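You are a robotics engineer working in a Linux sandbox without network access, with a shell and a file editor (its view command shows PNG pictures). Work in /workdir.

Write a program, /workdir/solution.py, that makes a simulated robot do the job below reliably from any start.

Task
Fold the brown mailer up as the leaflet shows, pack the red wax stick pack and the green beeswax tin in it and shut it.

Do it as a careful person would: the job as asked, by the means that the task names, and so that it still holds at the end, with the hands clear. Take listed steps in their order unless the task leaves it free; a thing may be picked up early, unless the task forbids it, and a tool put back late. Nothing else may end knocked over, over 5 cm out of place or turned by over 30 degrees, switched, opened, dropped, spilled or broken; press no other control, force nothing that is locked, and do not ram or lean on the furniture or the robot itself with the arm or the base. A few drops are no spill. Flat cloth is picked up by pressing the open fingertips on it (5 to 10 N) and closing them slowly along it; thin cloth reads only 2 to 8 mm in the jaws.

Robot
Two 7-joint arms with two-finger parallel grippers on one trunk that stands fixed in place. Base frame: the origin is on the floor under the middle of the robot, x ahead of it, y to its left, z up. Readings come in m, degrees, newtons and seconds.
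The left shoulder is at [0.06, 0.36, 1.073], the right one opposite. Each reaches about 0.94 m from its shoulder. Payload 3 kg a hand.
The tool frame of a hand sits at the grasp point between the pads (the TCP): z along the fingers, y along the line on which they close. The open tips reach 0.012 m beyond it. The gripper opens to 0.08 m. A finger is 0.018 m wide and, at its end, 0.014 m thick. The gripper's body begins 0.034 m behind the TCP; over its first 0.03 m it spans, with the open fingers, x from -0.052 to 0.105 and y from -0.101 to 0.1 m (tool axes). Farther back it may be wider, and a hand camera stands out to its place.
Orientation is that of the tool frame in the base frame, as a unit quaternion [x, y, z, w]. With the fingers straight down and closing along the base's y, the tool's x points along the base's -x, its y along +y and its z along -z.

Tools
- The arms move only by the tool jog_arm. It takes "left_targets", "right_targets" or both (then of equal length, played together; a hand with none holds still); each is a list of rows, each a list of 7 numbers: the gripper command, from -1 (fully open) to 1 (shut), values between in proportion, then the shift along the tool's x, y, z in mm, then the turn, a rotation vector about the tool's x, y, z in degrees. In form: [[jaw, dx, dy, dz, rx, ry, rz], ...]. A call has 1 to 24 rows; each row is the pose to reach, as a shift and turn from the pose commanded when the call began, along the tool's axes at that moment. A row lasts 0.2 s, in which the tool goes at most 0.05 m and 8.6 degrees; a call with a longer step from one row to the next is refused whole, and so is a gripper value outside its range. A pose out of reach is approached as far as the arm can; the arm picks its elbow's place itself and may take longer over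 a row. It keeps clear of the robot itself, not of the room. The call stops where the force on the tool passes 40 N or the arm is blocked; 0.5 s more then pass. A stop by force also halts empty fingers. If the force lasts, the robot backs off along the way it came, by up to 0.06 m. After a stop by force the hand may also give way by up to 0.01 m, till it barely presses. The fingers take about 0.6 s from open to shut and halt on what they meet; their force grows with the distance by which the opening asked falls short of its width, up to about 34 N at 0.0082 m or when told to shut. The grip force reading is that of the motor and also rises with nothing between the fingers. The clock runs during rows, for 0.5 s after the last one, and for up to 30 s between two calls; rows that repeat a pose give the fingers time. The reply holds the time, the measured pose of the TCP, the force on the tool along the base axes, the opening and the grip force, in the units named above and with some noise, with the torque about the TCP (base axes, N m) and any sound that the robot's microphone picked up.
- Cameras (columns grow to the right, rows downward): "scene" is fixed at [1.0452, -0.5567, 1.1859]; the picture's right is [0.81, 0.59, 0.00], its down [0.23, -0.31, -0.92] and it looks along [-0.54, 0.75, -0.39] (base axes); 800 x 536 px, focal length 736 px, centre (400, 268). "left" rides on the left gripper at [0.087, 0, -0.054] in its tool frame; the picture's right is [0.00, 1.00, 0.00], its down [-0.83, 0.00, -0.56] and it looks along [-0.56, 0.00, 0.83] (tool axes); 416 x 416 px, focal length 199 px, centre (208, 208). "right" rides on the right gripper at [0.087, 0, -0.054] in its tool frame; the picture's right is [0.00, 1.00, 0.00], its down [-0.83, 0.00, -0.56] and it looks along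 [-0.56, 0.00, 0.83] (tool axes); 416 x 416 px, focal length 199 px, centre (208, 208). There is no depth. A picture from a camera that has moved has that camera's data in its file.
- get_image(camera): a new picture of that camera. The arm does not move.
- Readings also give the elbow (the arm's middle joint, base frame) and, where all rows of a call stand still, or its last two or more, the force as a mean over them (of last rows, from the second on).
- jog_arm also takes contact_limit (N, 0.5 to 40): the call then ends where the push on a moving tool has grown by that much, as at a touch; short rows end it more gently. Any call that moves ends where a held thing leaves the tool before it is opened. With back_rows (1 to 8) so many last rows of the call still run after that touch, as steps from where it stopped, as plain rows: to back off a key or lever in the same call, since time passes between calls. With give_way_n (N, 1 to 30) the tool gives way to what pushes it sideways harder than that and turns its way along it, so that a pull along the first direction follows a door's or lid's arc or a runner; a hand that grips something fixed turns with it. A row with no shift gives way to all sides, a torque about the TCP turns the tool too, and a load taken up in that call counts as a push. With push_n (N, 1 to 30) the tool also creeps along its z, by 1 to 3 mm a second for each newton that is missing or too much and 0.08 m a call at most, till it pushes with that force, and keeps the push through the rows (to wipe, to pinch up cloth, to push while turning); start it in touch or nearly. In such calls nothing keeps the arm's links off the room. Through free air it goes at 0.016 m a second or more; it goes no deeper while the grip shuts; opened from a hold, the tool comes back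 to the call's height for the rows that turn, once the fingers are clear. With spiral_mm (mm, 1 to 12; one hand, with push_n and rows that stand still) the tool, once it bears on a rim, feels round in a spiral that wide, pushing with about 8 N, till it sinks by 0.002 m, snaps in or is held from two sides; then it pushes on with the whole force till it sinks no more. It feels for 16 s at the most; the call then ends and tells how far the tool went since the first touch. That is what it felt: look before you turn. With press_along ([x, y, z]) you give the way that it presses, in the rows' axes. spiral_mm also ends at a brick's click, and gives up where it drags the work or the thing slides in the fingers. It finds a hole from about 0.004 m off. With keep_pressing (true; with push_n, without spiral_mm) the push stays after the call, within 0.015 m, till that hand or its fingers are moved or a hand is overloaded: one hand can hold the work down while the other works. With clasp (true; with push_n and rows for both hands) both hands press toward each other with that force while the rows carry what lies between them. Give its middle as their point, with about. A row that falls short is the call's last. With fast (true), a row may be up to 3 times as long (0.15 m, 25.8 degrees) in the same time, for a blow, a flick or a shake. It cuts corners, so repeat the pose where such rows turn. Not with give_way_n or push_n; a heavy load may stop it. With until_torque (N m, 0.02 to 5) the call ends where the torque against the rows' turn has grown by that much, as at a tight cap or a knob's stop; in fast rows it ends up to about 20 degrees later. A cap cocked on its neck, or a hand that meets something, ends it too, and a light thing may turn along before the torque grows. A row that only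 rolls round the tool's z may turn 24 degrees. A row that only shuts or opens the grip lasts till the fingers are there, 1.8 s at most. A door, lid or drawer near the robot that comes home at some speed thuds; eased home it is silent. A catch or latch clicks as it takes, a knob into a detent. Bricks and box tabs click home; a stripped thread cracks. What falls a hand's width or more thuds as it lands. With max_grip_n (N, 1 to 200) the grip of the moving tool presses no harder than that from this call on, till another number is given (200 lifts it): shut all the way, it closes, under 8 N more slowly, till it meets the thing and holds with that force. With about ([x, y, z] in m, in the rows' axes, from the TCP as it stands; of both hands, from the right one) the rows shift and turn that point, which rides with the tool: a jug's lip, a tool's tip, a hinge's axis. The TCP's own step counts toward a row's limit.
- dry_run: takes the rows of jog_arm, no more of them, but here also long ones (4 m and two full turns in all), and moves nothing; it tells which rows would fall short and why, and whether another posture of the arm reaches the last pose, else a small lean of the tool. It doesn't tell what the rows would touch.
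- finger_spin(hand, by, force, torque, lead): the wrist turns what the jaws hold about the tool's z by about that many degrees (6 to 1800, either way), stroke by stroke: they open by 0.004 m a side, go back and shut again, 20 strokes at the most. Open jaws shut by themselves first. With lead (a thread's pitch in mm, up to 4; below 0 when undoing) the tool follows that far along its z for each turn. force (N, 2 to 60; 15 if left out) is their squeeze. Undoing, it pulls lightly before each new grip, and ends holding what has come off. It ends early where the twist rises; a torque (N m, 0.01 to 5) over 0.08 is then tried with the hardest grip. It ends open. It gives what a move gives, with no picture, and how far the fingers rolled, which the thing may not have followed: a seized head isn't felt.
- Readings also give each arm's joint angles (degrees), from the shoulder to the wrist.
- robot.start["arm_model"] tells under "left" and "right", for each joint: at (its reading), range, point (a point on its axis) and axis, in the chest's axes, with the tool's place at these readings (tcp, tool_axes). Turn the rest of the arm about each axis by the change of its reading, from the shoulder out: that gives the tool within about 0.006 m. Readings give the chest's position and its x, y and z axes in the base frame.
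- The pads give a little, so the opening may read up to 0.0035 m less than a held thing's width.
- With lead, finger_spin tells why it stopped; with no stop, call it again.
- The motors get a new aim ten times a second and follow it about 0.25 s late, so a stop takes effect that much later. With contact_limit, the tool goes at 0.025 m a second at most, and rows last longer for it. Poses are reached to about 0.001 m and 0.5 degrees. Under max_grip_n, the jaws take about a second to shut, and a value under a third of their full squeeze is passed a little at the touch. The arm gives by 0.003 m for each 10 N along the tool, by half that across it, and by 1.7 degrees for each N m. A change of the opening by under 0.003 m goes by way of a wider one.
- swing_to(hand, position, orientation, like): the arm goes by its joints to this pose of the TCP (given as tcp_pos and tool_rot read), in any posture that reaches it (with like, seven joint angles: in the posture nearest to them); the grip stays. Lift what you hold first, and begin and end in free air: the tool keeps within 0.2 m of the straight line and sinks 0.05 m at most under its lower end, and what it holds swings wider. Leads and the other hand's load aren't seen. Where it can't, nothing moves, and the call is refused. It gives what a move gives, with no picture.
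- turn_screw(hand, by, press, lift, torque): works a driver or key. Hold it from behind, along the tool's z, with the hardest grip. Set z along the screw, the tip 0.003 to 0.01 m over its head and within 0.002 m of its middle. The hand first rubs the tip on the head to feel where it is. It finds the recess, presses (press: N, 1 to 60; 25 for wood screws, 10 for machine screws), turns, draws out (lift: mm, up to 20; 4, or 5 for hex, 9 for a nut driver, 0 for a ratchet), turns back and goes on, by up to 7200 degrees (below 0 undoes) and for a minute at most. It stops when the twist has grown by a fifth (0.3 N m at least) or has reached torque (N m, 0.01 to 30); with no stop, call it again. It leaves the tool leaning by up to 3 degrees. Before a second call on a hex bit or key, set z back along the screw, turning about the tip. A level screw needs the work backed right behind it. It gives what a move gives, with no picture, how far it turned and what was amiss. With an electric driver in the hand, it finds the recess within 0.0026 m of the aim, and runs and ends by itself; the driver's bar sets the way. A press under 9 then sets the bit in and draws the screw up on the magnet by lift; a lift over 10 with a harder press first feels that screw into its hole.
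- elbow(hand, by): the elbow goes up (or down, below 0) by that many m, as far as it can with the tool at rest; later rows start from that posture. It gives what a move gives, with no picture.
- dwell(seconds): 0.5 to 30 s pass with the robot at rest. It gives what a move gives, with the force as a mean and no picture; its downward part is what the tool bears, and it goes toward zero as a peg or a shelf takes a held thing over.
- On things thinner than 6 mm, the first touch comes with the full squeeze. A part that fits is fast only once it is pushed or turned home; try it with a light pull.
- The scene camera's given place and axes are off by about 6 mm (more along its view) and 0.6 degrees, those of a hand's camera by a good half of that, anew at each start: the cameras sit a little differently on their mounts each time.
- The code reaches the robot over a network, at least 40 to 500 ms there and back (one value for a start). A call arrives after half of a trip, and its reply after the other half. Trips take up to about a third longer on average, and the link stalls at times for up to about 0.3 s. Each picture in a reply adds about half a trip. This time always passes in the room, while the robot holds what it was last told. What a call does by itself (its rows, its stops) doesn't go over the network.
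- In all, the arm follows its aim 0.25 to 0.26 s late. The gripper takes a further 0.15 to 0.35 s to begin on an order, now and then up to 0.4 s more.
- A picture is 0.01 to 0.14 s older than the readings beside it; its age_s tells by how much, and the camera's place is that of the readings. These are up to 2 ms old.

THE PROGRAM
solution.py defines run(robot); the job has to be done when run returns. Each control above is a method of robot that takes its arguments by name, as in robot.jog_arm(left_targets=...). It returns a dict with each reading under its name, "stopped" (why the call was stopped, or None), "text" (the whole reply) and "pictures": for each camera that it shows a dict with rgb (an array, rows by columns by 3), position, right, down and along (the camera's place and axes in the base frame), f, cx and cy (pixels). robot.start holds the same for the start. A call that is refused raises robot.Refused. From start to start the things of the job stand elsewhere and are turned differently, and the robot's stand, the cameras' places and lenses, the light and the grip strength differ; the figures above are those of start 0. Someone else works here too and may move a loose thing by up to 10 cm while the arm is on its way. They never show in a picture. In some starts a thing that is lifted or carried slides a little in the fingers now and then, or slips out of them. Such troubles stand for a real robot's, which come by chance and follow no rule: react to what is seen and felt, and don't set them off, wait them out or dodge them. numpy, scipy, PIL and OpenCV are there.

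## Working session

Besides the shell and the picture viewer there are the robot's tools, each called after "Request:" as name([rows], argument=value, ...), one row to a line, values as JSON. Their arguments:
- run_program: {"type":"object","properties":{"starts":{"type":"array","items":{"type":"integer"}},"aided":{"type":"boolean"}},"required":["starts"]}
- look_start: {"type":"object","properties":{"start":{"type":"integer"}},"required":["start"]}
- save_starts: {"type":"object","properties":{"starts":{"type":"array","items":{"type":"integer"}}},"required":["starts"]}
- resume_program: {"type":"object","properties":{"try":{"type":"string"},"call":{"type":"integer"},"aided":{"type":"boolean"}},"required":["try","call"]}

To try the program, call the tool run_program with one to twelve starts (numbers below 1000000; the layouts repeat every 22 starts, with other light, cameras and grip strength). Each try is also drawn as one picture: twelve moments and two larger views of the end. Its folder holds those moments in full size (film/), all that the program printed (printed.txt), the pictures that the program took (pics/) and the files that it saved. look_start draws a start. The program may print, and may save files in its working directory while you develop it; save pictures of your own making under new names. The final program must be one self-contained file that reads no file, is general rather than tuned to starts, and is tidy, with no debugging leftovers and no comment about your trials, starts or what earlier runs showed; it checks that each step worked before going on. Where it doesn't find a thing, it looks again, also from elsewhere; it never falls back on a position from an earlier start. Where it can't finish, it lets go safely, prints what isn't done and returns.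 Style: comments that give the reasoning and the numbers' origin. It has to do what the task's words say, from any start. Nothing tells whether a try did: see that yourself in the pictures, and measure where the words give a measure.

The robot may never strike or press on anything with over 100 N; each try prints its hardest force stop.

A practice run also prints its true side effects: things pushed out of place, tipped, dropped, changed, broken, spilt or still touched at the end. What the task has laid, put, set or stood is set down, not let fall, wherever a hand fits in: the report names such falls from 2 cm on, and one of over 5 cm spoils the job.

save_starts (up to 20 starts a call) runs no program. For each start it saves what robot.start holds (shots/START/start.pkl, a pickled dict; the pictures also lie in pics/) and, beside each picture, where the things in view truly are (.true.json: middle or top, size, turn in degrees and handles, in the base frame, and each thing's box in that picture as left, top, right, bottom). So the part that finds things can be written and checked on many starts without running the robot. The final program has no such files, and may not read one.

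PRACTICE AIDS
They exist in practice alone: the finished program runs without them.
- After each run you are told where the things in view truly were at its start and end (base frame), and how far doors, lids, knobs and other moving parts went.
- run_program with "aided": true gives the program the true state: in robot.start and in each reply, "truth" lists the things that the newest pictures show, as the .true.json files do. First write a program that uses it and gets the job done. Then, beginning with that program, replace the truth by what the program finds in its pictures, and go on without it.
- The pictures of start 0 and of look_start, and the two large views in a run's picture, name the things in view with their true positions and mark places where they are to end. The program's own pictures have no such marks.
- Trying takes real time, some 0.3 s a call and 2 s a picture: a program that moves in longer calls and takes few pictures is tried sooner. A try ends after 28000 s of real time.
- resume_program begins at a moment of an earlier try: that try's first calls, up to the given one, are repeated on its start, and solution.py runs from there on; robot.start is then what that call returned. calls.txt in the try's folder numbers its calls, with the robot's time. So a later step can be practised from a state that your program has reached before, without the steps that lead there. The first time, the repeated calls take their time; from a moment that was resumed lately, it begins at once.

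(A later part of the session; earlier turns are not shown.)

```bash
cd /workdir; cat src/a_geometry.py src/b_shapes.py src/c_sight.py
```

```text
"""Folds the brown mailer, packs the wax sticks and the beeswax in it and shuts it.

Lengths are in mm, angles in degrees, forces in N. A hand's pose is that of the middle of its
fingertips' end. The mailer's frame B lies on the table under the middle of its base, with X to the
right and Y toward the lid; m = -1 stands for its left side and m = +1 for its right.

The card springs back by about 40 % of a bend, so every crease is bent well past the angle at which
it is to rest. The blank slides at under 1 N, so one hand holds it down while the other folds.
"""
import itertools
import re

import cv2
import numpy as np
from scipy.ndimage import map_coordinates
from scipy.spatial.transform import Rotation

A = np.array
HANDS = ('left', 'right')
TABLE = 740.0  # height of the table top in the base frame
CARD = 3.0     # thickness of the card; its creases turn about its middle


class Stop(Exception):
    """The job can't go on."""


# ---------------------------------------------------------------------------------------------
# Geometry
# ---------------------------------------------------------------------------------------------

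def sd(a):
    return np.sin(np.radians(a))


def cd(a):
    return np.cos(np.radians(a))


def wrap(a, period=360):
    return (a + period / 2) % period - period / 2


def other(hand):
    return HANDS[hand == 'left']


def T(p=(0, 0, 0), R=None):
    M = np.eye(4)
    M[:3, 3] = p
    if R is not None:
        M[:3, :3] = R
    return M


def rot_x(a):
    return A([[1, 0, 0], [0, cd(a), -sd(a)], [0, sd(a), cd(a)]])


def rot_z(a):
    return A([[cd(a), -sd(a), 0], [sd(a), cd(a), 0], [0, 0, 1]])


def axes(z, x):
    """The rotation with this z axis whose x axis is nearest to x."""
    z = A(z, float) / np.linalg.norm(z)
    x = A(x, float) - z * (z @ x)
    x /= np.linalg.norm(x)
    return np.column_stack([x, np.cross(z, x), z])


def inv(M):
    return T(-M[:3, :3].T @ M[:3, 3], M[:3, :3].T)


def apply(M, points):
    return np.asarray(points) @ M[:3, :3].T + M[:3, 3]


def on_table(x, y, yaw):
    return T((x, y, TABLE), rot_z(yaw))


def yaw_of(M):
    return np.degrees(np.arctan2(M[1, 0], M[0, 0]))


def up(M, z):
    return T((0, 0, z)) @ M


def lerp(a, b, t):
    turn = Rotation.from_matrix(a[:3, :3].T @ b[:3, :3]).as_rotvec()
    return T(a[:3, 3] * (1 - t) + b[:3, 3] * t, a[:3, :3] @ Rotation.from_rotvec(t * turn).as_matrix())


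def gap(a, b):
    """Distance and angle between two poses."""
    cos = np.clip((np.sum(a[:3, :3] * b[:3, :3]) - 1) / 2, -1, 1)
    return np.linalg.norm(a[:3, 3] - b[:3, 3]), np.degrees(np.arccos(cos))


def grid(xs, ys, z=0.0):
    X, Y = np.meshgrid(xs, ys, indexing='ij')
    return np.stack([X, Y, np.full(X.shape, float(z))], -1)


def clearance(a, b):
    """Least gap between two sets of spheres (rows x, y, z, radius)."""
    return (np.linalg.norm(a[..., None, :3] - b[..., None, :, :3], axis=-1) - a[..., None, 3] - b[..., None, :, 3]).min()


def block_gap(F, half, balls):
    """Least gap between spheres and the block with half sizes `half` about the frame F."""
    p = np.abs((balls[..., :3] - F[:3, 3]) @ F[:3, :3]) - half
    return (np.linalg.norm(np.maximum(p, 0), axis=-1) + np.minimum(p.max(-1), 0) - balls[..., 3]).min()
from a_geometry import *  #DEV


# ---------------------------------------------------------------------------------------------
# Shapes of the things, as measured in pictures of them
# ---------------------------------------------------------------------------------------------

def rectangle(half_width, length, far_half_width=None):
    far = far_half_width or half_width
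    return [(-half_width, 0), (half_width, 0), (far, length), (-far, length)]


EAR = [(3.5, 0), (59, 0), (59, 22), (43.5, 47), (3.5, 47)]  # (along its crease, out from it)
WING = [(3, 0), (93, 0), (78, 38), (63, 51), (53, 51), (32, 43), (10, 28)]
TUCK = [(-71.5, 0), (71.5, 0), (71.5, 32), (65, 47.5), (49.5, 54), (-49.5, 54), (-65, 47.5), (-71.5, 32)]


class Thing:
    """A thing made of convex slabs, placed by the numbers in `state` (missing ones are 0)."""

    def __init__(self, name, x=0.0, y=0.0, yaw=0.0):
        self.name = name
        self.state = dict(x=x, y=y, yaw=yaw)

    def __getitem__(self, key):
        return self.state.get(key, 0.0)

    @property
    def pose(self):
        return on_table(self['x'], self['y'], self['yaw'])

    def put_at(self, M):
        self.state.update(x=M[0, 3], y=M[1, 3], yaw=yaw_of(M))

    def blocks(self):
        """A block (frame, half sizes) round each slab."""
        out = []
        for F, outline, thickness in self.slabs().values():
            lo, hi = np.min(outline, 0), np.max(outline, 0)
            out.append((F @ T((*(lo + hi) / 2, 0)), A([*(hi - lo) / 2, thickness / 2])))
        return out


class Mailer(Thing):
    colour = 'brown'

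    def slabs(self):
        """Each panel's frame lies on its crease, y across the panel and z toward its inner face."""
        out = {}

        def panel(name, parent, at, direction, outline):
            F = parent @ T((*at, 0), rot_z(direction) @ rot_x(self[name]))
            out[name] = F, outline, CARD
            return F

        # `tilt` raises the base about the back crease, as when the blank rests on its back wall.
        base = self.pose @ T((0, 51.5, CARD / 2), rot_x(-self['tilt'])) @ T((0, -51.5, 0))
        out['base'] = base @ T((0, -51.5, 0)), rectangle(88.3, 103), CARD
        front = panel('front', base, (0, -51.5), 180, rectangle(85, 60))
        back = panel('back', base @ T((0, 51.5, 0), rot_x(self['tilt'])), (0, 0), 0, rectangle(85, 60.8))
        lid = panel('lid', back, (0, 60.8), 0, rectangle(77, 99.7))
        panel('tuck', lid, (0, 99.7), 0, TUCK)
        for m in (-1, 1):
            for end, wall in ((-1, front), (1, back)):
                s = m * end
                panel(('ear', m, end), wall, (85 * s, 0), -90 * s, [(-s * a, b) for a, b in EAR])
            panel(('wing', m), lid, (77 * m, 0), -90 * m, [(-m * a, b) for a, b in WING])
            outer = panel(('outer', m), base, (88.3 * m, 0), -90 * m, rectangle(53, 61.1))
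            top = panel(('top', m), outer, (0, 61.1), 0, rectangle(50, 6.7))
            panel(('inner', m), top, (0, 6.7), 0, rectangle(48, 58, 45.5))
        return out


class Good(Thing):
    """A flat item; `z` is the height of its underside over the table."""

    def __init__(self, name, colour, outline, height, width):
        super().__init__(name)
        self.colour, self.outline, self.height, self.width = colour, outline, height, width

    def slabs(self):
        return {'body': (up(self.pose, self['z'] + self.height / 2), self.outline, self.height)}


def make_goods():
    circle = [(27.2 * cd(a), 27.2 * sd(a)) for a in range(0, 360, 20)]
    return (Good('the wax stick pack', 'red', [(-45, -22), (45, -22), (45, 22), (-45, 22)], 17, 44),
            Good('the beeswax tin', 'green', circle, 18, 54))
from b_shapes import *  #DEV


# ---------------------------------------------------------------------------------------------
# Sight
# ---------------------------------------------------------------------------------------------

class Camera:
    """What is learnt about a camera: its colour cast and how it really sits on its mount."""

    def __init__(self, name):
        self.name = name
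        self.grey = None
        self.error = np.zeros(6)  # shift (mm) and turn (degrees) in the camera's own axes
        # The spread of that error, from the robot's description.
        self.spread = A([5, 5, 8, .5, .5, .5]) * (1 if name == 'scene' else .6)


class View:
    """One picture, with the spheres of the robot that may stand in its way."""

    def __init__(self, camera, picture, balls):
        self.camera, self.balls = camera, balls
        self.given = T(A(picture['position']) * 1000, A([picture[k] for k in ('right', 'down', 'along')]).T)
        self.f, self.centre = picture['f'], A([picture['cx'], picture['cy']]) - .5
        rgb = cv2.GaussianBlur(np.asarray(picture['rgb'], np.float32), (0, 0), .7)
        self.size = rgb.shape[:2]
        if camera.grey is None:
            # In front of the robot, what is brightest in blue is the grey table.
            uv, seen = self.project(grid(np.arange(350, 750, 8), np.arange(-250, 250, 8), TABLE).reshape(-1, 3))
            px = rgb[tuple(np.round(uv[seen]).astype(int).T[::-1])]
            px = px[px[:, 2] >= np.percentile(px[:, 2], 70)]
            camera.grey = np.median(px / px.mean(1, keepdims=True), 0)
        r, g, b = np.moveaxis(rgb / camera.grey, 2, 0)
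        warm, red = (r - b) / (r + b + 8), (r - g) / (r + g + 8)
        # Scaled so that the table gives 0 and the thing 1: (warm, red) is about (.21, .085) for the
        # card, (.4, .3) for the pack and (0, -.16) for the tin.
        self.maps = dict(brown=np.clip((warm - 3 * np.maximum(red - .16, 0)) / .21, -.3, 1.4),
                         red=np.clip((red - .45 * np.maximum(warm, 0)) / .13, 0, 1.3),
                         green=np.clip(-red / .15, 0, 1.3),
                         light=np.log(r + g + b + 8), warm=warm)

    def pose(self, error=None):
        e = self.camera.error if error is None else error
        return self.given @ T(e[:3], Rotation.from_rotvec(np.radians(e[3:])).as_matrix())

    def project(self, points, error=None):
        """Pixels (column, row) of the points, and which of them fall inside the picture."""
        p = apply(inv(self.pose(error)), points)
        uv = self.centre + self.f * p[..., :2] / np.maximum(p[..., 2:], 1)
        return uv, (p[..., 2] > 15) & (uv > 1).all(-1) & (uv < A(self.size[::-1]) - 2).all(-1)

    def visible(self, points):
        uv, seen = self.project(points)
        eye = self.pose()[:3, 3]
        rays = np.asarray(points)[seen] - eye
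        reach = np.linalg.norm(rays, axis=1, keepdims=True)
        to = self.balls[:, :3] - eye
        along = (rays / reach) @ to.T
        blocked = (along > 0) & (along < reach) & ((to ** 2).sum(1) - along ** 2 < (self.balls[:, 3] + 4) ** 2)
        seen[seen] = ~blocked.any(1)
        return uv, seen

    def read(self, name, uv):
        return map_coordinates(self.maps[name], [uv[..., 1], uv[..., 0]], order=1, mode='nearest')

    def at(self, name, points):
        """A map's values where the points show; nan where they don't."""
        uv, seen = self.visible(points)
        return np.where(seen, self.read(name, uv), np.nan)


def pooled(values, empty=0.0):
    """Mean over the first axis that passes over nan."""
    count = np.isfinite(values).sum(0)
    return np.where(count, np.nansum(values, 0) / np.maximum(count, 1), empty)


def rim(outline, spacing):
    """Points along a convex outline, and the outward normal at each."""
    a = A(outline, float)
    points, normals = [], []
    for p, q in zip(a, np.roll(a, -1, 0)):
        n = A([q[1] - p[1], p[0] - q[0]]) / np.linalg.norm(q - p)
        count = max(1, round(np.linalg.norm(q - p) / spacing))
        points += [p + (q - p) * (k + .5) / count for k in range(count)]
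        normals += [n * np.sign(n @ (p - a.mean(0)))] * count
    return A(points), A(normals)


def contour(view, slabs, spacing):
    """Where the thing's silhouette should lie in a view.

    Gives for each point on it the number of its slab, its place in that slab's frame, its pixel and
    the outward direction in the picture."""
    eye = view.pose()[:3, 3]
    mask = np.zeros(view.size, np.uint8)
    found = []
    for i, (F, outline, thickness) in enumerate(slabs):
        p, n = rim(outline, spacing)
        e = apply(inv(F), eye)
        ends = np.vstack([p, outline])
        hull = apply(F, [(*q, z * thickness / 2) for q in ends for z in (-1, 1)])
        hull = hull[apply(inv(view.pose()), hull)[:, 2] > 15]
        if len(hull) > 2:
            px = np.clip(view.project(hull)[0], -4000, 4000)
            cv2.fillConvexPoly(mask, cv2.convexHull(np.round(px * 4).astype(np.int32)), 1, shift=2)
        for z in (-1, 1):
            # An edge bounds a slab's image where just one of the two faces that meet in it shows.
            edge = (((e[:2] - p) * n).sum(1) > 0) != (z * e[2] > thickness / 2)
            local = np.c_[p[edge], np.full(edge.sum(), z * thickness / 2)]
            tangent = np.c_[-n[edge, 1], n[edge, 0], np.zeros(edge.sum())]
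            found.append((np.full(len(local), i), local, apply(F, local), tangent @ F[:3, :3].T))
    index, local, world, tangent = (np.concatenate(k) for k in zip(*found))
    uv, seen = view.visible(world)
    normal = (view.project(world + tangent)[0] - uv)[:, ::-1] * (1, -1)
    normal /= np.linalg.norm(normal, axis=1, keepdims=True) + 1e-9
    inside = [map_coordinates(mask, (uv + k * normal).T[::-1], order=0, mode='nearest') for k in (-5, -2.5, 2.5, 5)]
    behind, ahead = inside[0] + inside[1], inside[2] + inside[3]
    normal[ahead == 2] *= -1
    keep = seen & (np.abs(behind.astype(int) - ahead) == 2)
    return index[keep], local[keep], uv[keep], normal[keep]


def colour_step(view, colour, uv, normal, reach):
    """How far out along each normal the colour really ends (nan where it doesn't within reach)."""
    t = np.arange(-reach - 4, reach + 4.5, .5)
    profile = view.read(colour, uv[:, None] + t[:, None] * normal[:, None])
    total = np.cumsum(profile, 1)
    inner, outer = (total[:, 7:-9] - total[:, :-16]) / 7, (total[:, 15:-1] - total[:, 8:-8]) / 7
    t = t[8:-8]
    step = np.where(inner > .55, inner - outer, 0)
    best = np.argmax(step * (1 - .3 * (t / reach) ** 2), 1)
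    rows = np.arange(len(uv))
    peak = step[rows, best]
    near = np.maximum(step - .6 * peak[:, None], 0) * (np.abs(t - t[best, None]) < 3)
    return np.where((peak > .4) & (np.abs(t[best]) < reach), near @ t / (near.sum(1) + 1e-9), np.nan)


def fit(thing, views, spread, reaches=(14, 9, 6, 4, 4), calibrate=False):
    """Lay the thing's silhouette on the edges of its colour, by least squares.

    spread: the numbers of its state that are free, with how far off each may be. reaches: how far
    (mm) edges are sought in each round. With calibrate the cameras' errors are found along with it.
    Returns the share of the expected edge points that were found and fit, and their number."""
    keys = list(spread)
    cameras = list({v.camera.name: v.camera for v in views}.values()) if calibrate else []
    sigma = np.concatenate([[spread[k] for k in keys]] + [c.spread for c in cameras])
    first = np.concatenate([[thing[k] for k in keys]] + [np.zeros(6) for _ in cameras])
    for reach in reaches:
        slabs = list(thing.slabs().values())
        frames = [A([F for F, _, _ in slabs])]
        for k in keys:
            thing.state[k] = thing[k] + .1
            frames.append(A([F for F, _, _ in thing.slabs().values()]))
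            thing.state[k] -= .1
        rows, misses, good, expected = [np.diag(1 / sigma)], [], 0, 0
        now = np.concatenate([[thing[k] for k in keys]] + [c.error for c in cameras])
        misses.append((first - now) / sigma)
        for v in views:
            index, local, uv, normal = contour(v, slabs, 8 if len(slabs) > 1 else 4)
            if len(uv) < 6:
                continue
            world = [np.einsum('nij,nj->ni', F[index, :3, :3], local) + F[index, :3, 3] for F in frames]
            scale = v.f / np.median(np.linalg.norm(world[0] - v.pose()[:3, 3], axis=1))  # px per mm
            miss = colour_step(v, thing.colour, uv, normal, max(3, round(reach * scale)))
            moved = [v.project(w)[0] for w in world[1:]]
            for c in cameras:
                moved += [v.project(world[0], c.error + .1 * d)[0] if c is v.camera else uv for d in np.eye(6)]
            # Edges err alike along their length, so each point counts with a generous 2 px and 1 mm.
            ok = np.isfinite(miss)
            weight = 1 / (2 + scale) / np.hypot(1, miss[ok] / (.25 * max(3, reach * scale))) ** 2
            rows.append(np.stack([((q - uv) * normal).sum(1) for q in moved], 1)[ok] / .1 * weight[:, None])
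            misses.append(miss[ok] * weight)
            good += (np.abs(miss[ok]) < 1 + scale).sum()
            expected += len(uv)
        now += np.linalg.lstsq(np.vstack(rows), np.concatenate(misses), rcond=None)[0]
        thing.state.update(zip(keys, now))
        for c, error in zip(cameras, now[len(keys):].reshape(-1, 6)):
            c.error = error
    return good / max(expected, 1), good


def search(thing, views, height, yaws, cell):
    """Slide and turn the thing's plan over a map of its colour at that height over the table."""
    xs, ys = np.arange(50, 1100, cell), np.arange(-750, 700, cell)
    seen = A([v.at(thing.colour, grid(xs, ys, TABLE + height)) for v in views])
    colour = pooled(np.minimum(seen, 1) - .4).astype(np.float32)
    best = -np.inf, None
    for yaw in yaws:
        thing.put_at(on_table(0, 0, yaw))
        corners = [apply(F, np.c_[outline, np.zeros(len(outline))])[:, 1::-1] for F, outline, _ in thing.slabs().values()]
        half = int(np.abs(np.vstack(corners)).max() / cell) + 5
        plan = np.zeros((2 * half + 1,) * 2, np.uint8)
        for c in corners:
            cv2.fillConvexPoly(plan, np.round((c / cell + half) * 8).astype(np.int32), 1, shift=3)
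        pattern = 2. * plan - cv2.dilate(plan, np.ones((9, 9)))  # +1 on the thing, -1 in a band round it
        match = cv2.filter2D(colour, -1, pattern.astype(np.float32), borderType=cv2.BORDER_CONSTANT) / plan.sum()
        i, j = np.unravel_index(match.argmax(), match.shape)
        if match[i, j] > best[0]:
            best = match[i, j], on_table(xs[i], ys[j], yaw)
    thing.put_at(best[1])
    return best[0]
```

```bash
cd /workdir/dev; cat rig.py arm.py plan.py card.py
```

```text
import re
import numpy as np
from scipy.spatial.transform import Rotation as Rot

A = np.array
HANDS = ('left', 'right')
def sd(a): return np.sin(np.radians(a))
def cd(a): return np.cos(np.radians(a))
def T(p=(0, 0, 0), R=None):
    M = np.eye(4); M[:3, 3] = p
    if R is not None: M[:3, :3] = R
    return M
def rot(axis, deg):
    a = A(axis, float); return Rot.from_rotvec(a / np.linalg.norm(a) * np.radians(deg)).as_matrix()
def axes(z, x):
    z = A(z, float); z /= np.linalg.norm(z); x = A(x, float); x = x - z * (x @ z); x /= np.linalg.norm(x)
    return np.column_stack([x, np.cross(z, x), z])
def inv(M): return T(-M[:3, :3].T @ M[:3, 3], M[:3, :3].T)
def lerp(a, b, s):
    turn = Rot.from_matrix(a[:3, :3].T @ b[:3, :3]).as_rotvec()
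    return T(a[:3, 3] * (1 - s) + b[:3, 3] * s, a[:3, :3] @ Rot.from_rotvec(s * turn).as_matrix())
def gap(a, b):
    return np.linalg.norm(a[:3, 3] - b[:3, 3]), np.degrees(Rot.from_matrix(a[:3, :3].T @ b[:3, :3]).magnitude())
TIP = T((0, 0, 12))

class Stop(Exception): pass
def clearance(a, b):
    d = np.linalg.norm(a[:, None, :3] - b[None, :, :3], axis=2) - a[:, None, 3] - b[None, :, 3]
    return d.min(), np.unravel_index(d.argmin(), d.shape)
def leaflet_room(L, balls):
    p = (balls[:, :3] - L[:3, 3]) @ L[:3, :3] - (0, -60, 0); u = A([0, sd(22), cd(22)])
    near = np.outer(np.clip(p @ u, 0, 318), u); near[:, 0] = np.clip(p[:, 0], -210, 210)
    return np.linalg.norm(p - near, axis=1) - balls[:, 3]


class Rig:
    """All lengths in mm; poses are those of the middle of the fingertips' end."""
    real = True; L = None
    def __init__(s, robot):
        s.robot = robot; s.last = dict(robot.start); s.take(robot.start)
        s.cmd = {h: s.pose(h) for h in HANDS}
        s.open = {h: s.width(h) for h in HANDS}
    def take(s, rep):
        s.last = {**{k: v for k, v in s.last.items() if 'mean' not in k}, **rep}
        return rep
    def pose(s, h):
        return T(A(s.last[h + '_tcp_pos']) * 1000, Rot.from_quat(s.last[h + '_tool_rot']).as_matrix()) @ TIP
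    def width(s, h): return s.last[h + '_gripper_width'] * 1000
    def force(s, h): return A(s.last.get(h + '_mean force', s.last[h + '_ft_force']))
    def move(s, paths, step=40, turn=8, opening=None, hold=0, **kw):
        paths = {h: ([w] if isinstance(w, np.ndarray) else list(w)) for h, w in paths.items()}
        if opening is not None:
            for h in paths: s.open[h] = opening.get(h, s.open[h]) if isinstance(opening, dict) else opening
        rows = {h: [] for h in paths}; at = {h: s.cmd[h] for h in paths}
        for i in range(max(map(len, paths.values()))):
            to = {h: w[min(i, len(w) - 1)] for h, w in paths.items()}
            n = 1
            for h in paths:
                d, a = gap(at[h], to[h])
                roll = at[h][:3, 2] @ to[h][:3, 2] > 0.999999 and turn >= 8 and d < 0.01
                n = max(n, int(np.ceil(max(d / step, a / (22 if roll else turn)) - 1e-6)))
            for h in paths:
                rows[h] += [lerp(at[h], to[h], (k + 1) / n) for k in range(n)]; at[h] = to[h]
        for h in paths: rows[h] += [rows[h][-1]] * hold
        n = len(rows[h]); i = 0; jolts = 0
        while i < n:
            k = n - i if n - i <= 24 else min(24, n - i - 4); before = dict(s.cmd)
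            stopped = s.jog({h: rows[h][i:i + k] for h in paths}, **kw)
            if stopped and 'passed its limit' in stopped:
                row = re.search(r'row (\d+)', stopped); done = int(row[1]) - 1 if row else k - 1
                holder = not any(h + ' hand' in stopped for h in paths)
                jolts += 1 if holder else 2
                if jolts > 3: return False
                if done: before.update({h: rows[h][i + done - 1] for h in paths})
                m = min(24, int(max(gap(s.cmd[h], before[h])[0] for h in HANDS) / 1.5) + 2)
                if s.jog({h: [lerp(s.cmd[h], before[h], (j + 1) / m) for j in range(m)] for h in HANDS}): return False
                k = done
            elif stopped and 'left the tool' in stopped and jolts < 6:
                jolts += 1; row = re.search(r'row (\d+)', stopped); k = int(row[1]) - 1 if row else k - 1
            elif stopped: return False
            i += k
        return True
    def jog(s, rows, **kw):
        args = {}
        for h, poses in rows.items():
            jaw = float(np.clip(1 - s.open[h] / 40, -1, 1)); args[h + '_targets'] = []
            for M in poses:
                D = TIP @ inv(s.cmd[h]) @ M @ inv(TIP)
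                args[h + '_targets'].append([jaw, *map(float, D[:3, 3]), *map(float, np.degrees(Rot.from_matrix(D[:3, :3]).as_rotvec()))])
        stopped = s.take(s.robot.jog_arm(**args, **kw))['stopped']
        for h in rows: s.cmd[h] = rows[h][-1]
        if stopped:
            for h in (HANDS if 'passed its limit' in stopped or 'left the tool' in stopped else rows): s.cmd[h] = s.pose(h)
        for h in rows:
            d, a = gap(s.cmd[h], s.pose(h))
            if d > 14 or a > 5: s.cmd[h] = s.pose(h); stopped = 'fell short'
        return stopped
    def joints(s, h): return A(s.last[h + '_joint angles'])
    def swing(s, h, M, q):
        tcp = M @ inv(TIP)
        s.take(s.robot.swing_to(hand=h, position=list(tcp[:3, 3] / 1000), orientation=list(Rot.from_matrix(M[:3, :3]).as_quat()), like=list(map(float, q))))
        s.cmd[h] = M if max(gap(M, s.pose(h))) < 5 else s.pose(h)
    solids = ()
    def free(s, balls):
        d = s.room(balls)
        for F, half in s.solids:
            p = np.abs((balls[:, :3] - F[:3, 3]) @ F[:3, :3]) - half
            d = min(d, (np.linalg.norm(np.maximum(p, 0), axis=1) + np.minimum(p.max(1), 0) - balls[:, 3]).min())
        return d
    def route(s, h, goal, q_goal, others):
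        """Up, across and down: (room, the pose above the start, the pose above the goal, the joints there)."""
        arm = s.arm[h]; best = (-999,)
        def room(q):
            b = arm.balls(q, s.open[h]); return min(s.free(b), clearance(b, others)[0])
        def ladder(q, M):
            out = [(0, q, M, 99)]; least = min(room(q), 30)
            for k, z in enumerate((70, 140, 210, 280)):
                for back in (0, 60):
                    P = T((-back * (k + 1) / 2, 0, z)) @ M; p, e = arm.follow(q, P)
                    if e < 1 and arm.margin(p) > 3 and min(room(q + (p - q) * t) for t in (.25, .5, .75, 1)) > least - 3: out.append((z + back, p, P, room(p))); break
            return out
        for a, b in sorted(((a, b) for a in ladder(s.joints(h), s.cmd[h]) for b in ladder(q_goal, goal)), key=lambda p: p[0][0] + p[1][0]):
            d = min(room(a[1] + (b[1] - a[1]) * t) for t in np.linspace(0, 1, 15))
            if d > best[0] + 2: best = d, a[2], b[2], b[1]
            if d > 35: break
        return best
    def enter(s, poses):
        now = {h: s.arm[h].balls(s.joints(h), s.open[h]) for h in HANDS}; plans = []
        for order in {tuple(poses), tuple(poses)[::-1]}:
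            at = dict(now); routes = []
            for h in order:
                routes.append((h, s.route(h, poses[h], s.postures[h], at[HANDS[h == 'left']]))); at[h] = s.arm[h].balls(s.postures[h], s.open[h])
            plans.append(routes)
        for h, (d, a, b, q) in max(plans, key=lambda p: min(r[0] for _, r in p)):
            s.note(f'   route {h} {d:.0f} up {a[2, 3] - s.cmd[h][2, 3]:.0f} down {b[2, 3] - poses[h][2, 3]:.0f}')
            if a is not s.cmd[h]: s.move({h: a})
            s.swing(h, b, q)
            if b is not poses[h]: s.move({h: poses[h]})
    def room(s, balls):
        return min((balls[:, 2] - balls[:, 3]).min() - 740, 999 if s.L is None else leaflet_room(s.L, balls).min())
    def settle(g, goals):
        g.move(goals, step=1, hold=1)
        bias = {h: 0.0 for h in goals}
        for _ in range(3):
            err = {h: g.pose(h)[2, 3] - M[2, 3] for h, M in goals.items()}
            if max(map(abs, err.values())) < 0.5: break
            for h in goals: bias[h] -= err[h] * 0.8
            g.move({h: T((0, 0, bias[h])) @ M for h, M in goals.items()}, step=0.7, hold=1)
    def press(g, h, newtons, way=(0, 0, -1), rate=3.5, most=5, step=0.7):
        for _ in range(6):
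            lack = newtons + g.force(h) @ way
            if lack < 0.15 * newtons: return True
            g.move({h: T(A(way) * min(lack / rate, most)) @ g.cmd[h]}, step=step, hold=2)
        return False
    def dwell(s, seconds): s.take(s.robot.dwell(seconds=seconds))
    def look(s, cam):
        return s.take(s.robot.get_image(camera=cam))['pictures'][cam]
from rig import *
class Arm:
    def __init__(s, start, hand):
        m = start['arm_model'][hand]; C = T(A(start['chest position']) * 1000, A(start['chest axes']).T)
        s.side = 1 if hand == 'left' else -1
        s.at = A(m['at']); s.range = A(m['range']); s.axis = A(m['axis']) @ C[:3, :3].T
        s.axis /= np.linalg.norm(s.axis, axis=1, keepdims=True)
        s.point = A(m['point']) * 1000 @ C[:3, :3].T + C[:3, 3]
        s.tool = C @ T(A(m['tcp']) * 1000, axes(m['tool_axes'][2], m['tool_axes'][0])) @ TIP
        s.K = A([np.cross(np.eye(3), a) for a in s.axis]); s.KK = s.K @ s.K
    def fk(s, q):
        d = np.radians(q - s.at)[:, None, None]
        F = np.tile(np.eye(4), (7, 1, 1)); F[:, :3, :3] += np.sin(d) * s.K + (1 - np.cos(d)) * s.KK
        F[:, :3, 3] = s.point - (F[:, :3, :3] @ s.point[..., None])[..., 0]
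        for i in range(1, 7): F[i] = F[i - 1] @ F[i]
        return F[6] @ s.tool, (F[:, :3, :3] @ s.axis[..., None])[..., 0], (F[:, :3, :3] @ s.point[..., None])[..., 0] + F[:, :3, 3]
    def ik(s, q, goal, n=8):
        q = A(q, float)
        for _ in range(n):
            M, ax, pt = s.fk(q)
            D = goal[:3, :3] @ M[:3, :3].T
            e = np.r_[(goal[:3, 3] - M[:3, 3]) / 1000, 0.15 * (D[2, 1] - D[1, 2]), 0.15 * (D[0, 2] - D[2, 0]), 0.15 * (D[1, 0] - D[0, 1])]
            if np.abs(e).max() < 3e-4: break
            r = (M[:3, 3] - pt) / 1000
            J = np.vstack([(ax[:, [1, 2, 0]] * r[:, [2, 0, 1]] - ax[:, [2, 0, 1]] * r[:, [1, 2, 0]]).T, ax.T * 0.3])
            dq = np.degrees(J.T @ np.linalg.solve(J @ J.T + 1e-4 * np.eye(6), e))
            q = np.clip(q + dq / max(1, np.abs(dq).max() / 15), *s.range.T)
        return q, np.linalg.norm(e) * 1000
    def swivel(s, q, by):
        """The posture with the same tool pose and the elbow swung outward by so many degrees."""
        goal = s.fk(q)[0]
        for _ in range(int(np.ceil(abs(by) / 4))):
            M, ax, pt = s.fk(q)
            n = np.linalg.svd(np.vstack([np.cross(ax, M[:3, 3] - pt).T / 1000, ax.T]))[2][-1]
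            line = (pt[4] - pt[0]) / np.linalg.norm(pt[4] - pt[0]); way = -s.side * np.cross(line, pt[3] - pt[0])
            rate = np.cross(ax[:3], pt[3] - pt[:3]).T @ n[:3] @ way / (way @ way)
            q, _ = s.ik(np.clip(q + np.clip(n / rate * by / np.ceil(abs(by) / 4), -12, 12), *s.range.T), goal)
        return q
    def swing(s, q):
        M, ax, pt = s.fk(q); line = (pt[4] - pt[0]) / np.linalg.norm(pt[4] - pt[0])
        out = -s.side * np.cross(line, (0, 0, 1)); out /= np.linalg.norm(out); up = np.cross(line, out) * s.side
        return np.degrees(np.arctan2((pt[3] - pt[0]) @ out, (pt[3] - pt[0]) @ up))
    def follow(s, q, goal):
        """Joints after a straight move to goal, and by how many mm the move falls short on the way."""
        M = s.fk(q)[0]; d, a = gap(M, goal); n = int(max(d / 50, a / 12)) + 1; worst = 0
        for k in range(n):
            q, e = s.ik(q, lerp(M, goal, (k + 1) / n)); worst = max(worst, e)
        return q, worst
    def postures(s, goal):
        """Joint sets that reach goal, with the elbow swung outward by 10 to 85 degrees."""
        q = A([-25., 40, 55, 115, -30, 65, -45]); M = s.fk(q)[0]
        q, _ = s.follow(q, T(goal[:3, 3], axes(goal[:3, 2], M[:3, 0]))); M = s.fk(q)[0]
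        spin = np.degrees(np.arctan2(M[:3, 1] @ goal[:3, 0], M[:3, 0] @ goal[:3, 0])) * -s.side
        found = []; first = q
        for swings in ((40, 55, 70, 85), (25, 10)):
            q = first; q[6] = -45
            for swing in swings:
                q = s.swivel(q, swing - s.swing(q)); M = s.fk(q)[0]; p = q.copy()
                p[6] += np.degrees(np.arctan2(M[:3, 1] @ goal[:3, 0], M[:3, 0] @ goal[:3, 0])) * -s.side
                p[6] = (p[6] + 225) % 360 - 225
                flipped = p * (1, -1, 1, 1, 1, 1, 1) - 180 * np.sign(p) * (1, 0, 1, 0, 0, 0, 0)
                for p in (p, flipped):
                    if s.margin(p) > 3:
                        p, e = s.ik(p, goal)
                        if e < 1: found.append(p)
        return found
    def margin(s, q): return np.minimum(q - s.range[:, 0], s.range[:, 1] - q).min()
    def balls(s, q, opening=0):
        """Spheres (x, y, z, r) that cover the arm from the elbow on."""
        M, ax, pt = s.fk(q)
        w = pt[4]; u = ax[4] * np.sign(ax[4] @ (w - pt[3])); f = -s.side * ax[5]
        hand = hand_balls(opening, s.side); hand[:, :3] = hand[:, :3] @ M[:3, :3].T + M[:3, 3]
        top = M[:3, 3] - M[:3, 2] * 219
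        links = [(*(w + f * a - u * b), r) for a, b, r in ((0, 0, 52), (40, 0, 52), (80, 0, 50), (85, 60, 40), (70, 120, 40), (30, 180, 52), (0, 240, 60), (0, 310, 60))]
        return np.vstack([hand, links, [(*(w + top) / 2, 50), (*pt[3], 75)]])
def hand_balls(opening, side):
    b = [(0, s * (opening / 2 + y), -d, r) for s in (-1, 1) for y, d, r in ((7, 9, 9), (9, 23, 10), (13, 37, 13))]
    b += [(0, y, -d, r) for y in np.linspace(-1, 1, 7) * 77 for d, r in ((68, 23), (96, 28))]
    b += [(-36, 0, -76, 22), (88, 0, -82, 22), (55, 0, -100, 16), (0, 68 * side, -145, 24)]
    b += [(0, 0, -d, 46) for d in (150, 185, 220, 256)]
    return A(b, float)
PART = ['finger'] * 6 + ['body'] * 14 + ['box', 'cam', 'stalk', 'grip'] + ['wrist'] * 4 + ['j6', 'j6', 'fork', 'fork', 'fork', 'fore', 'fore', 'fore', 'l6', 'elbow']
from arm import *
LINKS = 23
class Ghost:
    """Stands in for the Rig while a step is rehearsed: it only notes the poses."""
    real = False
    def __init__(s, g):
        s.cmd = dict(g.cmd); s.open = dict(g.open); s.track = []; s.first = {}
    def enter(s, poses):
        s.first = poses; s.cmd.update(poses); s.track.append((dict(s.cmd), dict(s.open)))
    def move(s, paths, opening=None, **_):
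        paths = {h: ([w] if isinstance(w, np.ndarray) else list(w)) for h, w in paths.items()}
        if opening is not None:
            for h in paths: s.open[h] = opening.get(h, s.open[h]) if isinstance(opening, dict) else opening
        for i in range(max(map(len, paths.values()))):
            to = {h: w[min(i, len(w) - 1)] for h, w in paths.items()}
            n = int(max(max(gap(s.cmd[h], to[h]) / A([60, 15])) for h in to)) + 1; at = dict(s.cmd)
            for k in range(n):
                s.cmd.update({h: lerp(at[h], to[h], (k + 1) / n) for h in to})
                if max(max(gap(s.cmd[h], s.track[-1][0][h]) / A([15, 5])) for h in to) > 1: s.track.append((dict(s.cmd), dict(s.open)))
        return True
    def pose(s, h): return s.cmd[h]
    def force(s, h): return np.full(3, 5.)
    def width(s, h): return s.open[h]
    def __getattr__(s, name): return lambda *a, **k: True
def tracks(g, h, ghost):
    """For every posture at the step's entry: (score, joints, spheres along the step)."""
    arm = g.arm[h]; out = []
    if h not in ghost.first: return [(50, None, A([arm.balls(g.joints(h), g.open[h])] * len(ghost.track)), '')]
    near, e = arm.follow(g.joints(h), ghost.first[h])
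    for q0 in [near] * int(e < 1 and gap(g.cmd[h], ghost.first[h])[1] < 50) + arm.postures(ghost.first[h]):
        q = q0; balls = []; score = (50, ''); at = None
        for cmd, opening in ghost.track:
            if cmd[h] is not at:
                p, e = arm.ik(q, cmd[h]); at = cmd[h]
                b = arm.balls(p, opening[h])
                score = min(score, (2 * arm.margin(p) - 4 - e, 'lim'), (70 - np.abs(p - q).max(), 'jump'), (g.room(b[LINKS:]) - 15, 'room')); q = p
                if score[0] < -30: break
            balls.append(b)
        else: out.append((score[0], q0, A(balls), score[1]))
    return out
def plan(g, step, *args):
    ghost = Ghost(g); step(ghost, *args); best = (-999, None, 'none')
    rights = tracks(g, 'right', ghost)
    for sl, ql, bl, wl in tracks(g, 'left', ghost):
        for sr, qr, br, wr in rights:
            d = np.linalg.norm(bl[:, :, None, :3] - br[:, None, :, :3], axis=3) - bl[:, :, None, 3] - br[:, None, :, 3]
            c = min(d[:, LINKS:].min(), d[:, :, LINKS:].min()) - 10
            qs = {h: q for h, q in zip(HANDS, (ql, qr)) if q is not None}
            score = min(sl, sr, c, 25) + (min(sl, 40) + min(sr, 40) + min(c, 40)) / 10 - sum(np.abs(q - g.joints(h))[:3].max() / 60 + abs(g.arm[h].swing(q) - 35) / 20 for h, q in qs.items())
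            if score > best[0]: best = (score, qs, f'L {sl:.0f}{wl} R {sr:.0f}{wr} c {c:.0f} sw {[round(g.arm[h].swing(q)) for h, q in qs.items()]}')
    return best
def perform(g, step, variants):
    best = None
    for args in variants:
        p = plan(g, step, *args)
        if best is None or p[0] > best[0][0] + 3: best = p, args
        if best[0][0] > 18: break
    (score, qs, why), args = best
    g.note(step.__name__, f'{score:.0f}', why, [a for a in args if not isinstance(a, np.ndarray)])
    if qs is None: raise Stop('out of reach')
    g.postures = qs; ghost = Ghost(g); step(ghost, *args)
    g.direct = [h for h in qs if np.abs(g.arm[h].follow(g.joints(h), ghost.first[h])[0] - qs[h]).max() < 0.1 and gap(g.cmd[h], ghost.first[h])[1] < 50]
    step(g, *args)
    return args
from plan import *
def hinge(parent, at, out, angle):
    """Frame of a panel: origin on its hinge, y across the panel, z toward its inner face."""
    return parent @ T((*at, 0), rot([0, 0, 1], out)) @ T(R=rot([1, 0, 0], angle))
def box(w, l, w2=None): return [(-w, 0), (w, 0), (w2 or w, l), (-(w2 or w), l)]
def panels(front=0, back=0, lid=0, tuck=0, ears=(0, 0, 0, 0), sides=((0, 0, 0), (0, 0, 0)), wings=(0, 0)):
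    """ears: left front, right front, left back, right back."""
    base = T((0, 0, 1.5)); P = {'base': (base @ T((0, -51.5, 0)), box(88.3, 103))}
    F = hinge(base, (0, -51.5), 180, front); K = hinge(base, (0, 51.5), 0, back); L = hinge(K, (0, 60.8), 0, lid)
    P.update(front=(F, box(85, 60)), back=(K, box(85, 60.8)), lid=(L, box(77, 99.7)))
    P['tuck'] = hinge(L, (0, 99.7), 0, tuck), [(-71.5, 0), (71.5, 0), (71.5, 32), (65, 47.5), (49.5, 54), (-49.5, 54), (-65, 47.5), (-71.5, 32)]
    for i, m in enumerate((-1, 1)):
        n = 'LR'[i]
        for name, W, s, e in ((n + 'F', F, -m, ears[i]), (n + 'B', K, m, ears[2 + i])):
            P[name] = hinge(W, (85 * s, 0), -90 * s, e), [(-s * r, d) for r, d in ((3.5, 0), (59, 0), (59, 22), (43.5, 47), (3.5, 47))]
        P[n + 'wing'] = hinge(L, (77 * m, 0), -90 * m, wings[i]), [(-m * r, d) for r, d in ((3, 0), (93, 0), (78, 38), (63, 51), (53, 51), (32, 43), (10, 28))]
        O = hinge(base, (88.3 * m, 0), -90 * m, sides[i][0]); U = hinge(O, (0, 61.1), 0, sides[i][1])
        P.update({n + 'outer': (O, box(53, 61.1)), n + 'top': (U, box(50, 6.7)), n + 'inner': (hinge(U, (0, 6.7), 0, sides[i][2]), box(48, 58, 45.5))})
    return P
def cloud(opening):
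    def block(x0, x1, y0, y1, d0, d1, lo=None):
        g = np.stack(np.meshgrid(*[np.linspace(0, 1, max(2, int(abs(b - a) / 5) + 1)) for a, b in ((x0, x1), (y0, y1), (d0, d1))], indexing='ij'), -1).reshape(-1, 3)
        g = g[((g == 0) | (g == 1)).any(1)]; lo = lo or (x0, x1, y0, y1); t = g[:, 2]
        e = [a * (1 - t) + b * t for a, b in zip(lo, (x0, x1, y0, y1))]
        return np.c_[e[0] + (e[1] - e[0]) * g[:, 0], e[2] + (e[3] - e[2]) * g[:, 1], -(d0 + (d1 - d0) * t)]
    o = opening / 2; two = lambda p: np.vstack([p, p * (1, -1, 1)]); a = np.linspace(0, 360, 40)
    return dict(pad=two(block(-9, 9, o, o + 14, 0, 20)), shank=two(np.vstack([block(-10.5, 10.5, o + 16, o + 26, 20, 40, (-9, 9, o + 3, o + 14)), block(-10.5, 10.5, o + 16, o + 26, 40, 46)])),
                body=np.vstack([block(-28, 28, -101, 101, 46, 100, (-18, 18, -97, 97)), block(-28, 28, -101, 101, 100, 122)]), box=block(-52, -30, -16, 16, 56, 95),
                cam=np.vstack([block(76, 108, -15, 15, 62, 100), block(32, 80, -6, 6, 90, 112)]), wrist=np.vstack([np.c_[44 * cd(a), 44 * sd(a), a * 0 - d] for d in range(122, 300, 8)]))
def touch(M, opening, P, skip=()):
    """Smallest gaps between the hand (pose in the box frame) and the panels."""
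    out = []
    for part, pts in cloud(opening).items():
        w = pts @ M[:3, :3].T + M[:3, 3]
        if part != 'pad': out.append((w[:, 2].min(), part, 'table'))
        for name, (F, poly) in P.items():
            if (part, name) in skip: continue
            p = (w - F[:3, 3]) @ F[:3, :3]; a = A(poly, float); e = np.roll(a, -1, 0) - a
            n = np.c_[e[:, 1], -e[:, 0]] / np.linalg.norm(e, axis=1)[:, None]; n *= np.sign(((a - a.mean(0)) * n).sum(1))[:, None]
            d = (p[:, :2] @ n.T - (a * n).sum(1)).max(1); z = np.abs(p[:, 2]) - 1.5
            c = np.hypot(np.maximum(d, 0), np.maximum(z, 0)).min(); ins = d < 0
            if ins.any() and p[ins, 2].min() < 0 < p[ins, 2].max() and c < 3: c = -min(-d.min(), p[ins, 2].max() + 1.5, 1.5 - p[ins, 2].min())
            out.append((c, part, name))
    return ' '.join(f'{p}/{n} {c:.0f}' for c, p, n in sorted(out)[:3])
```

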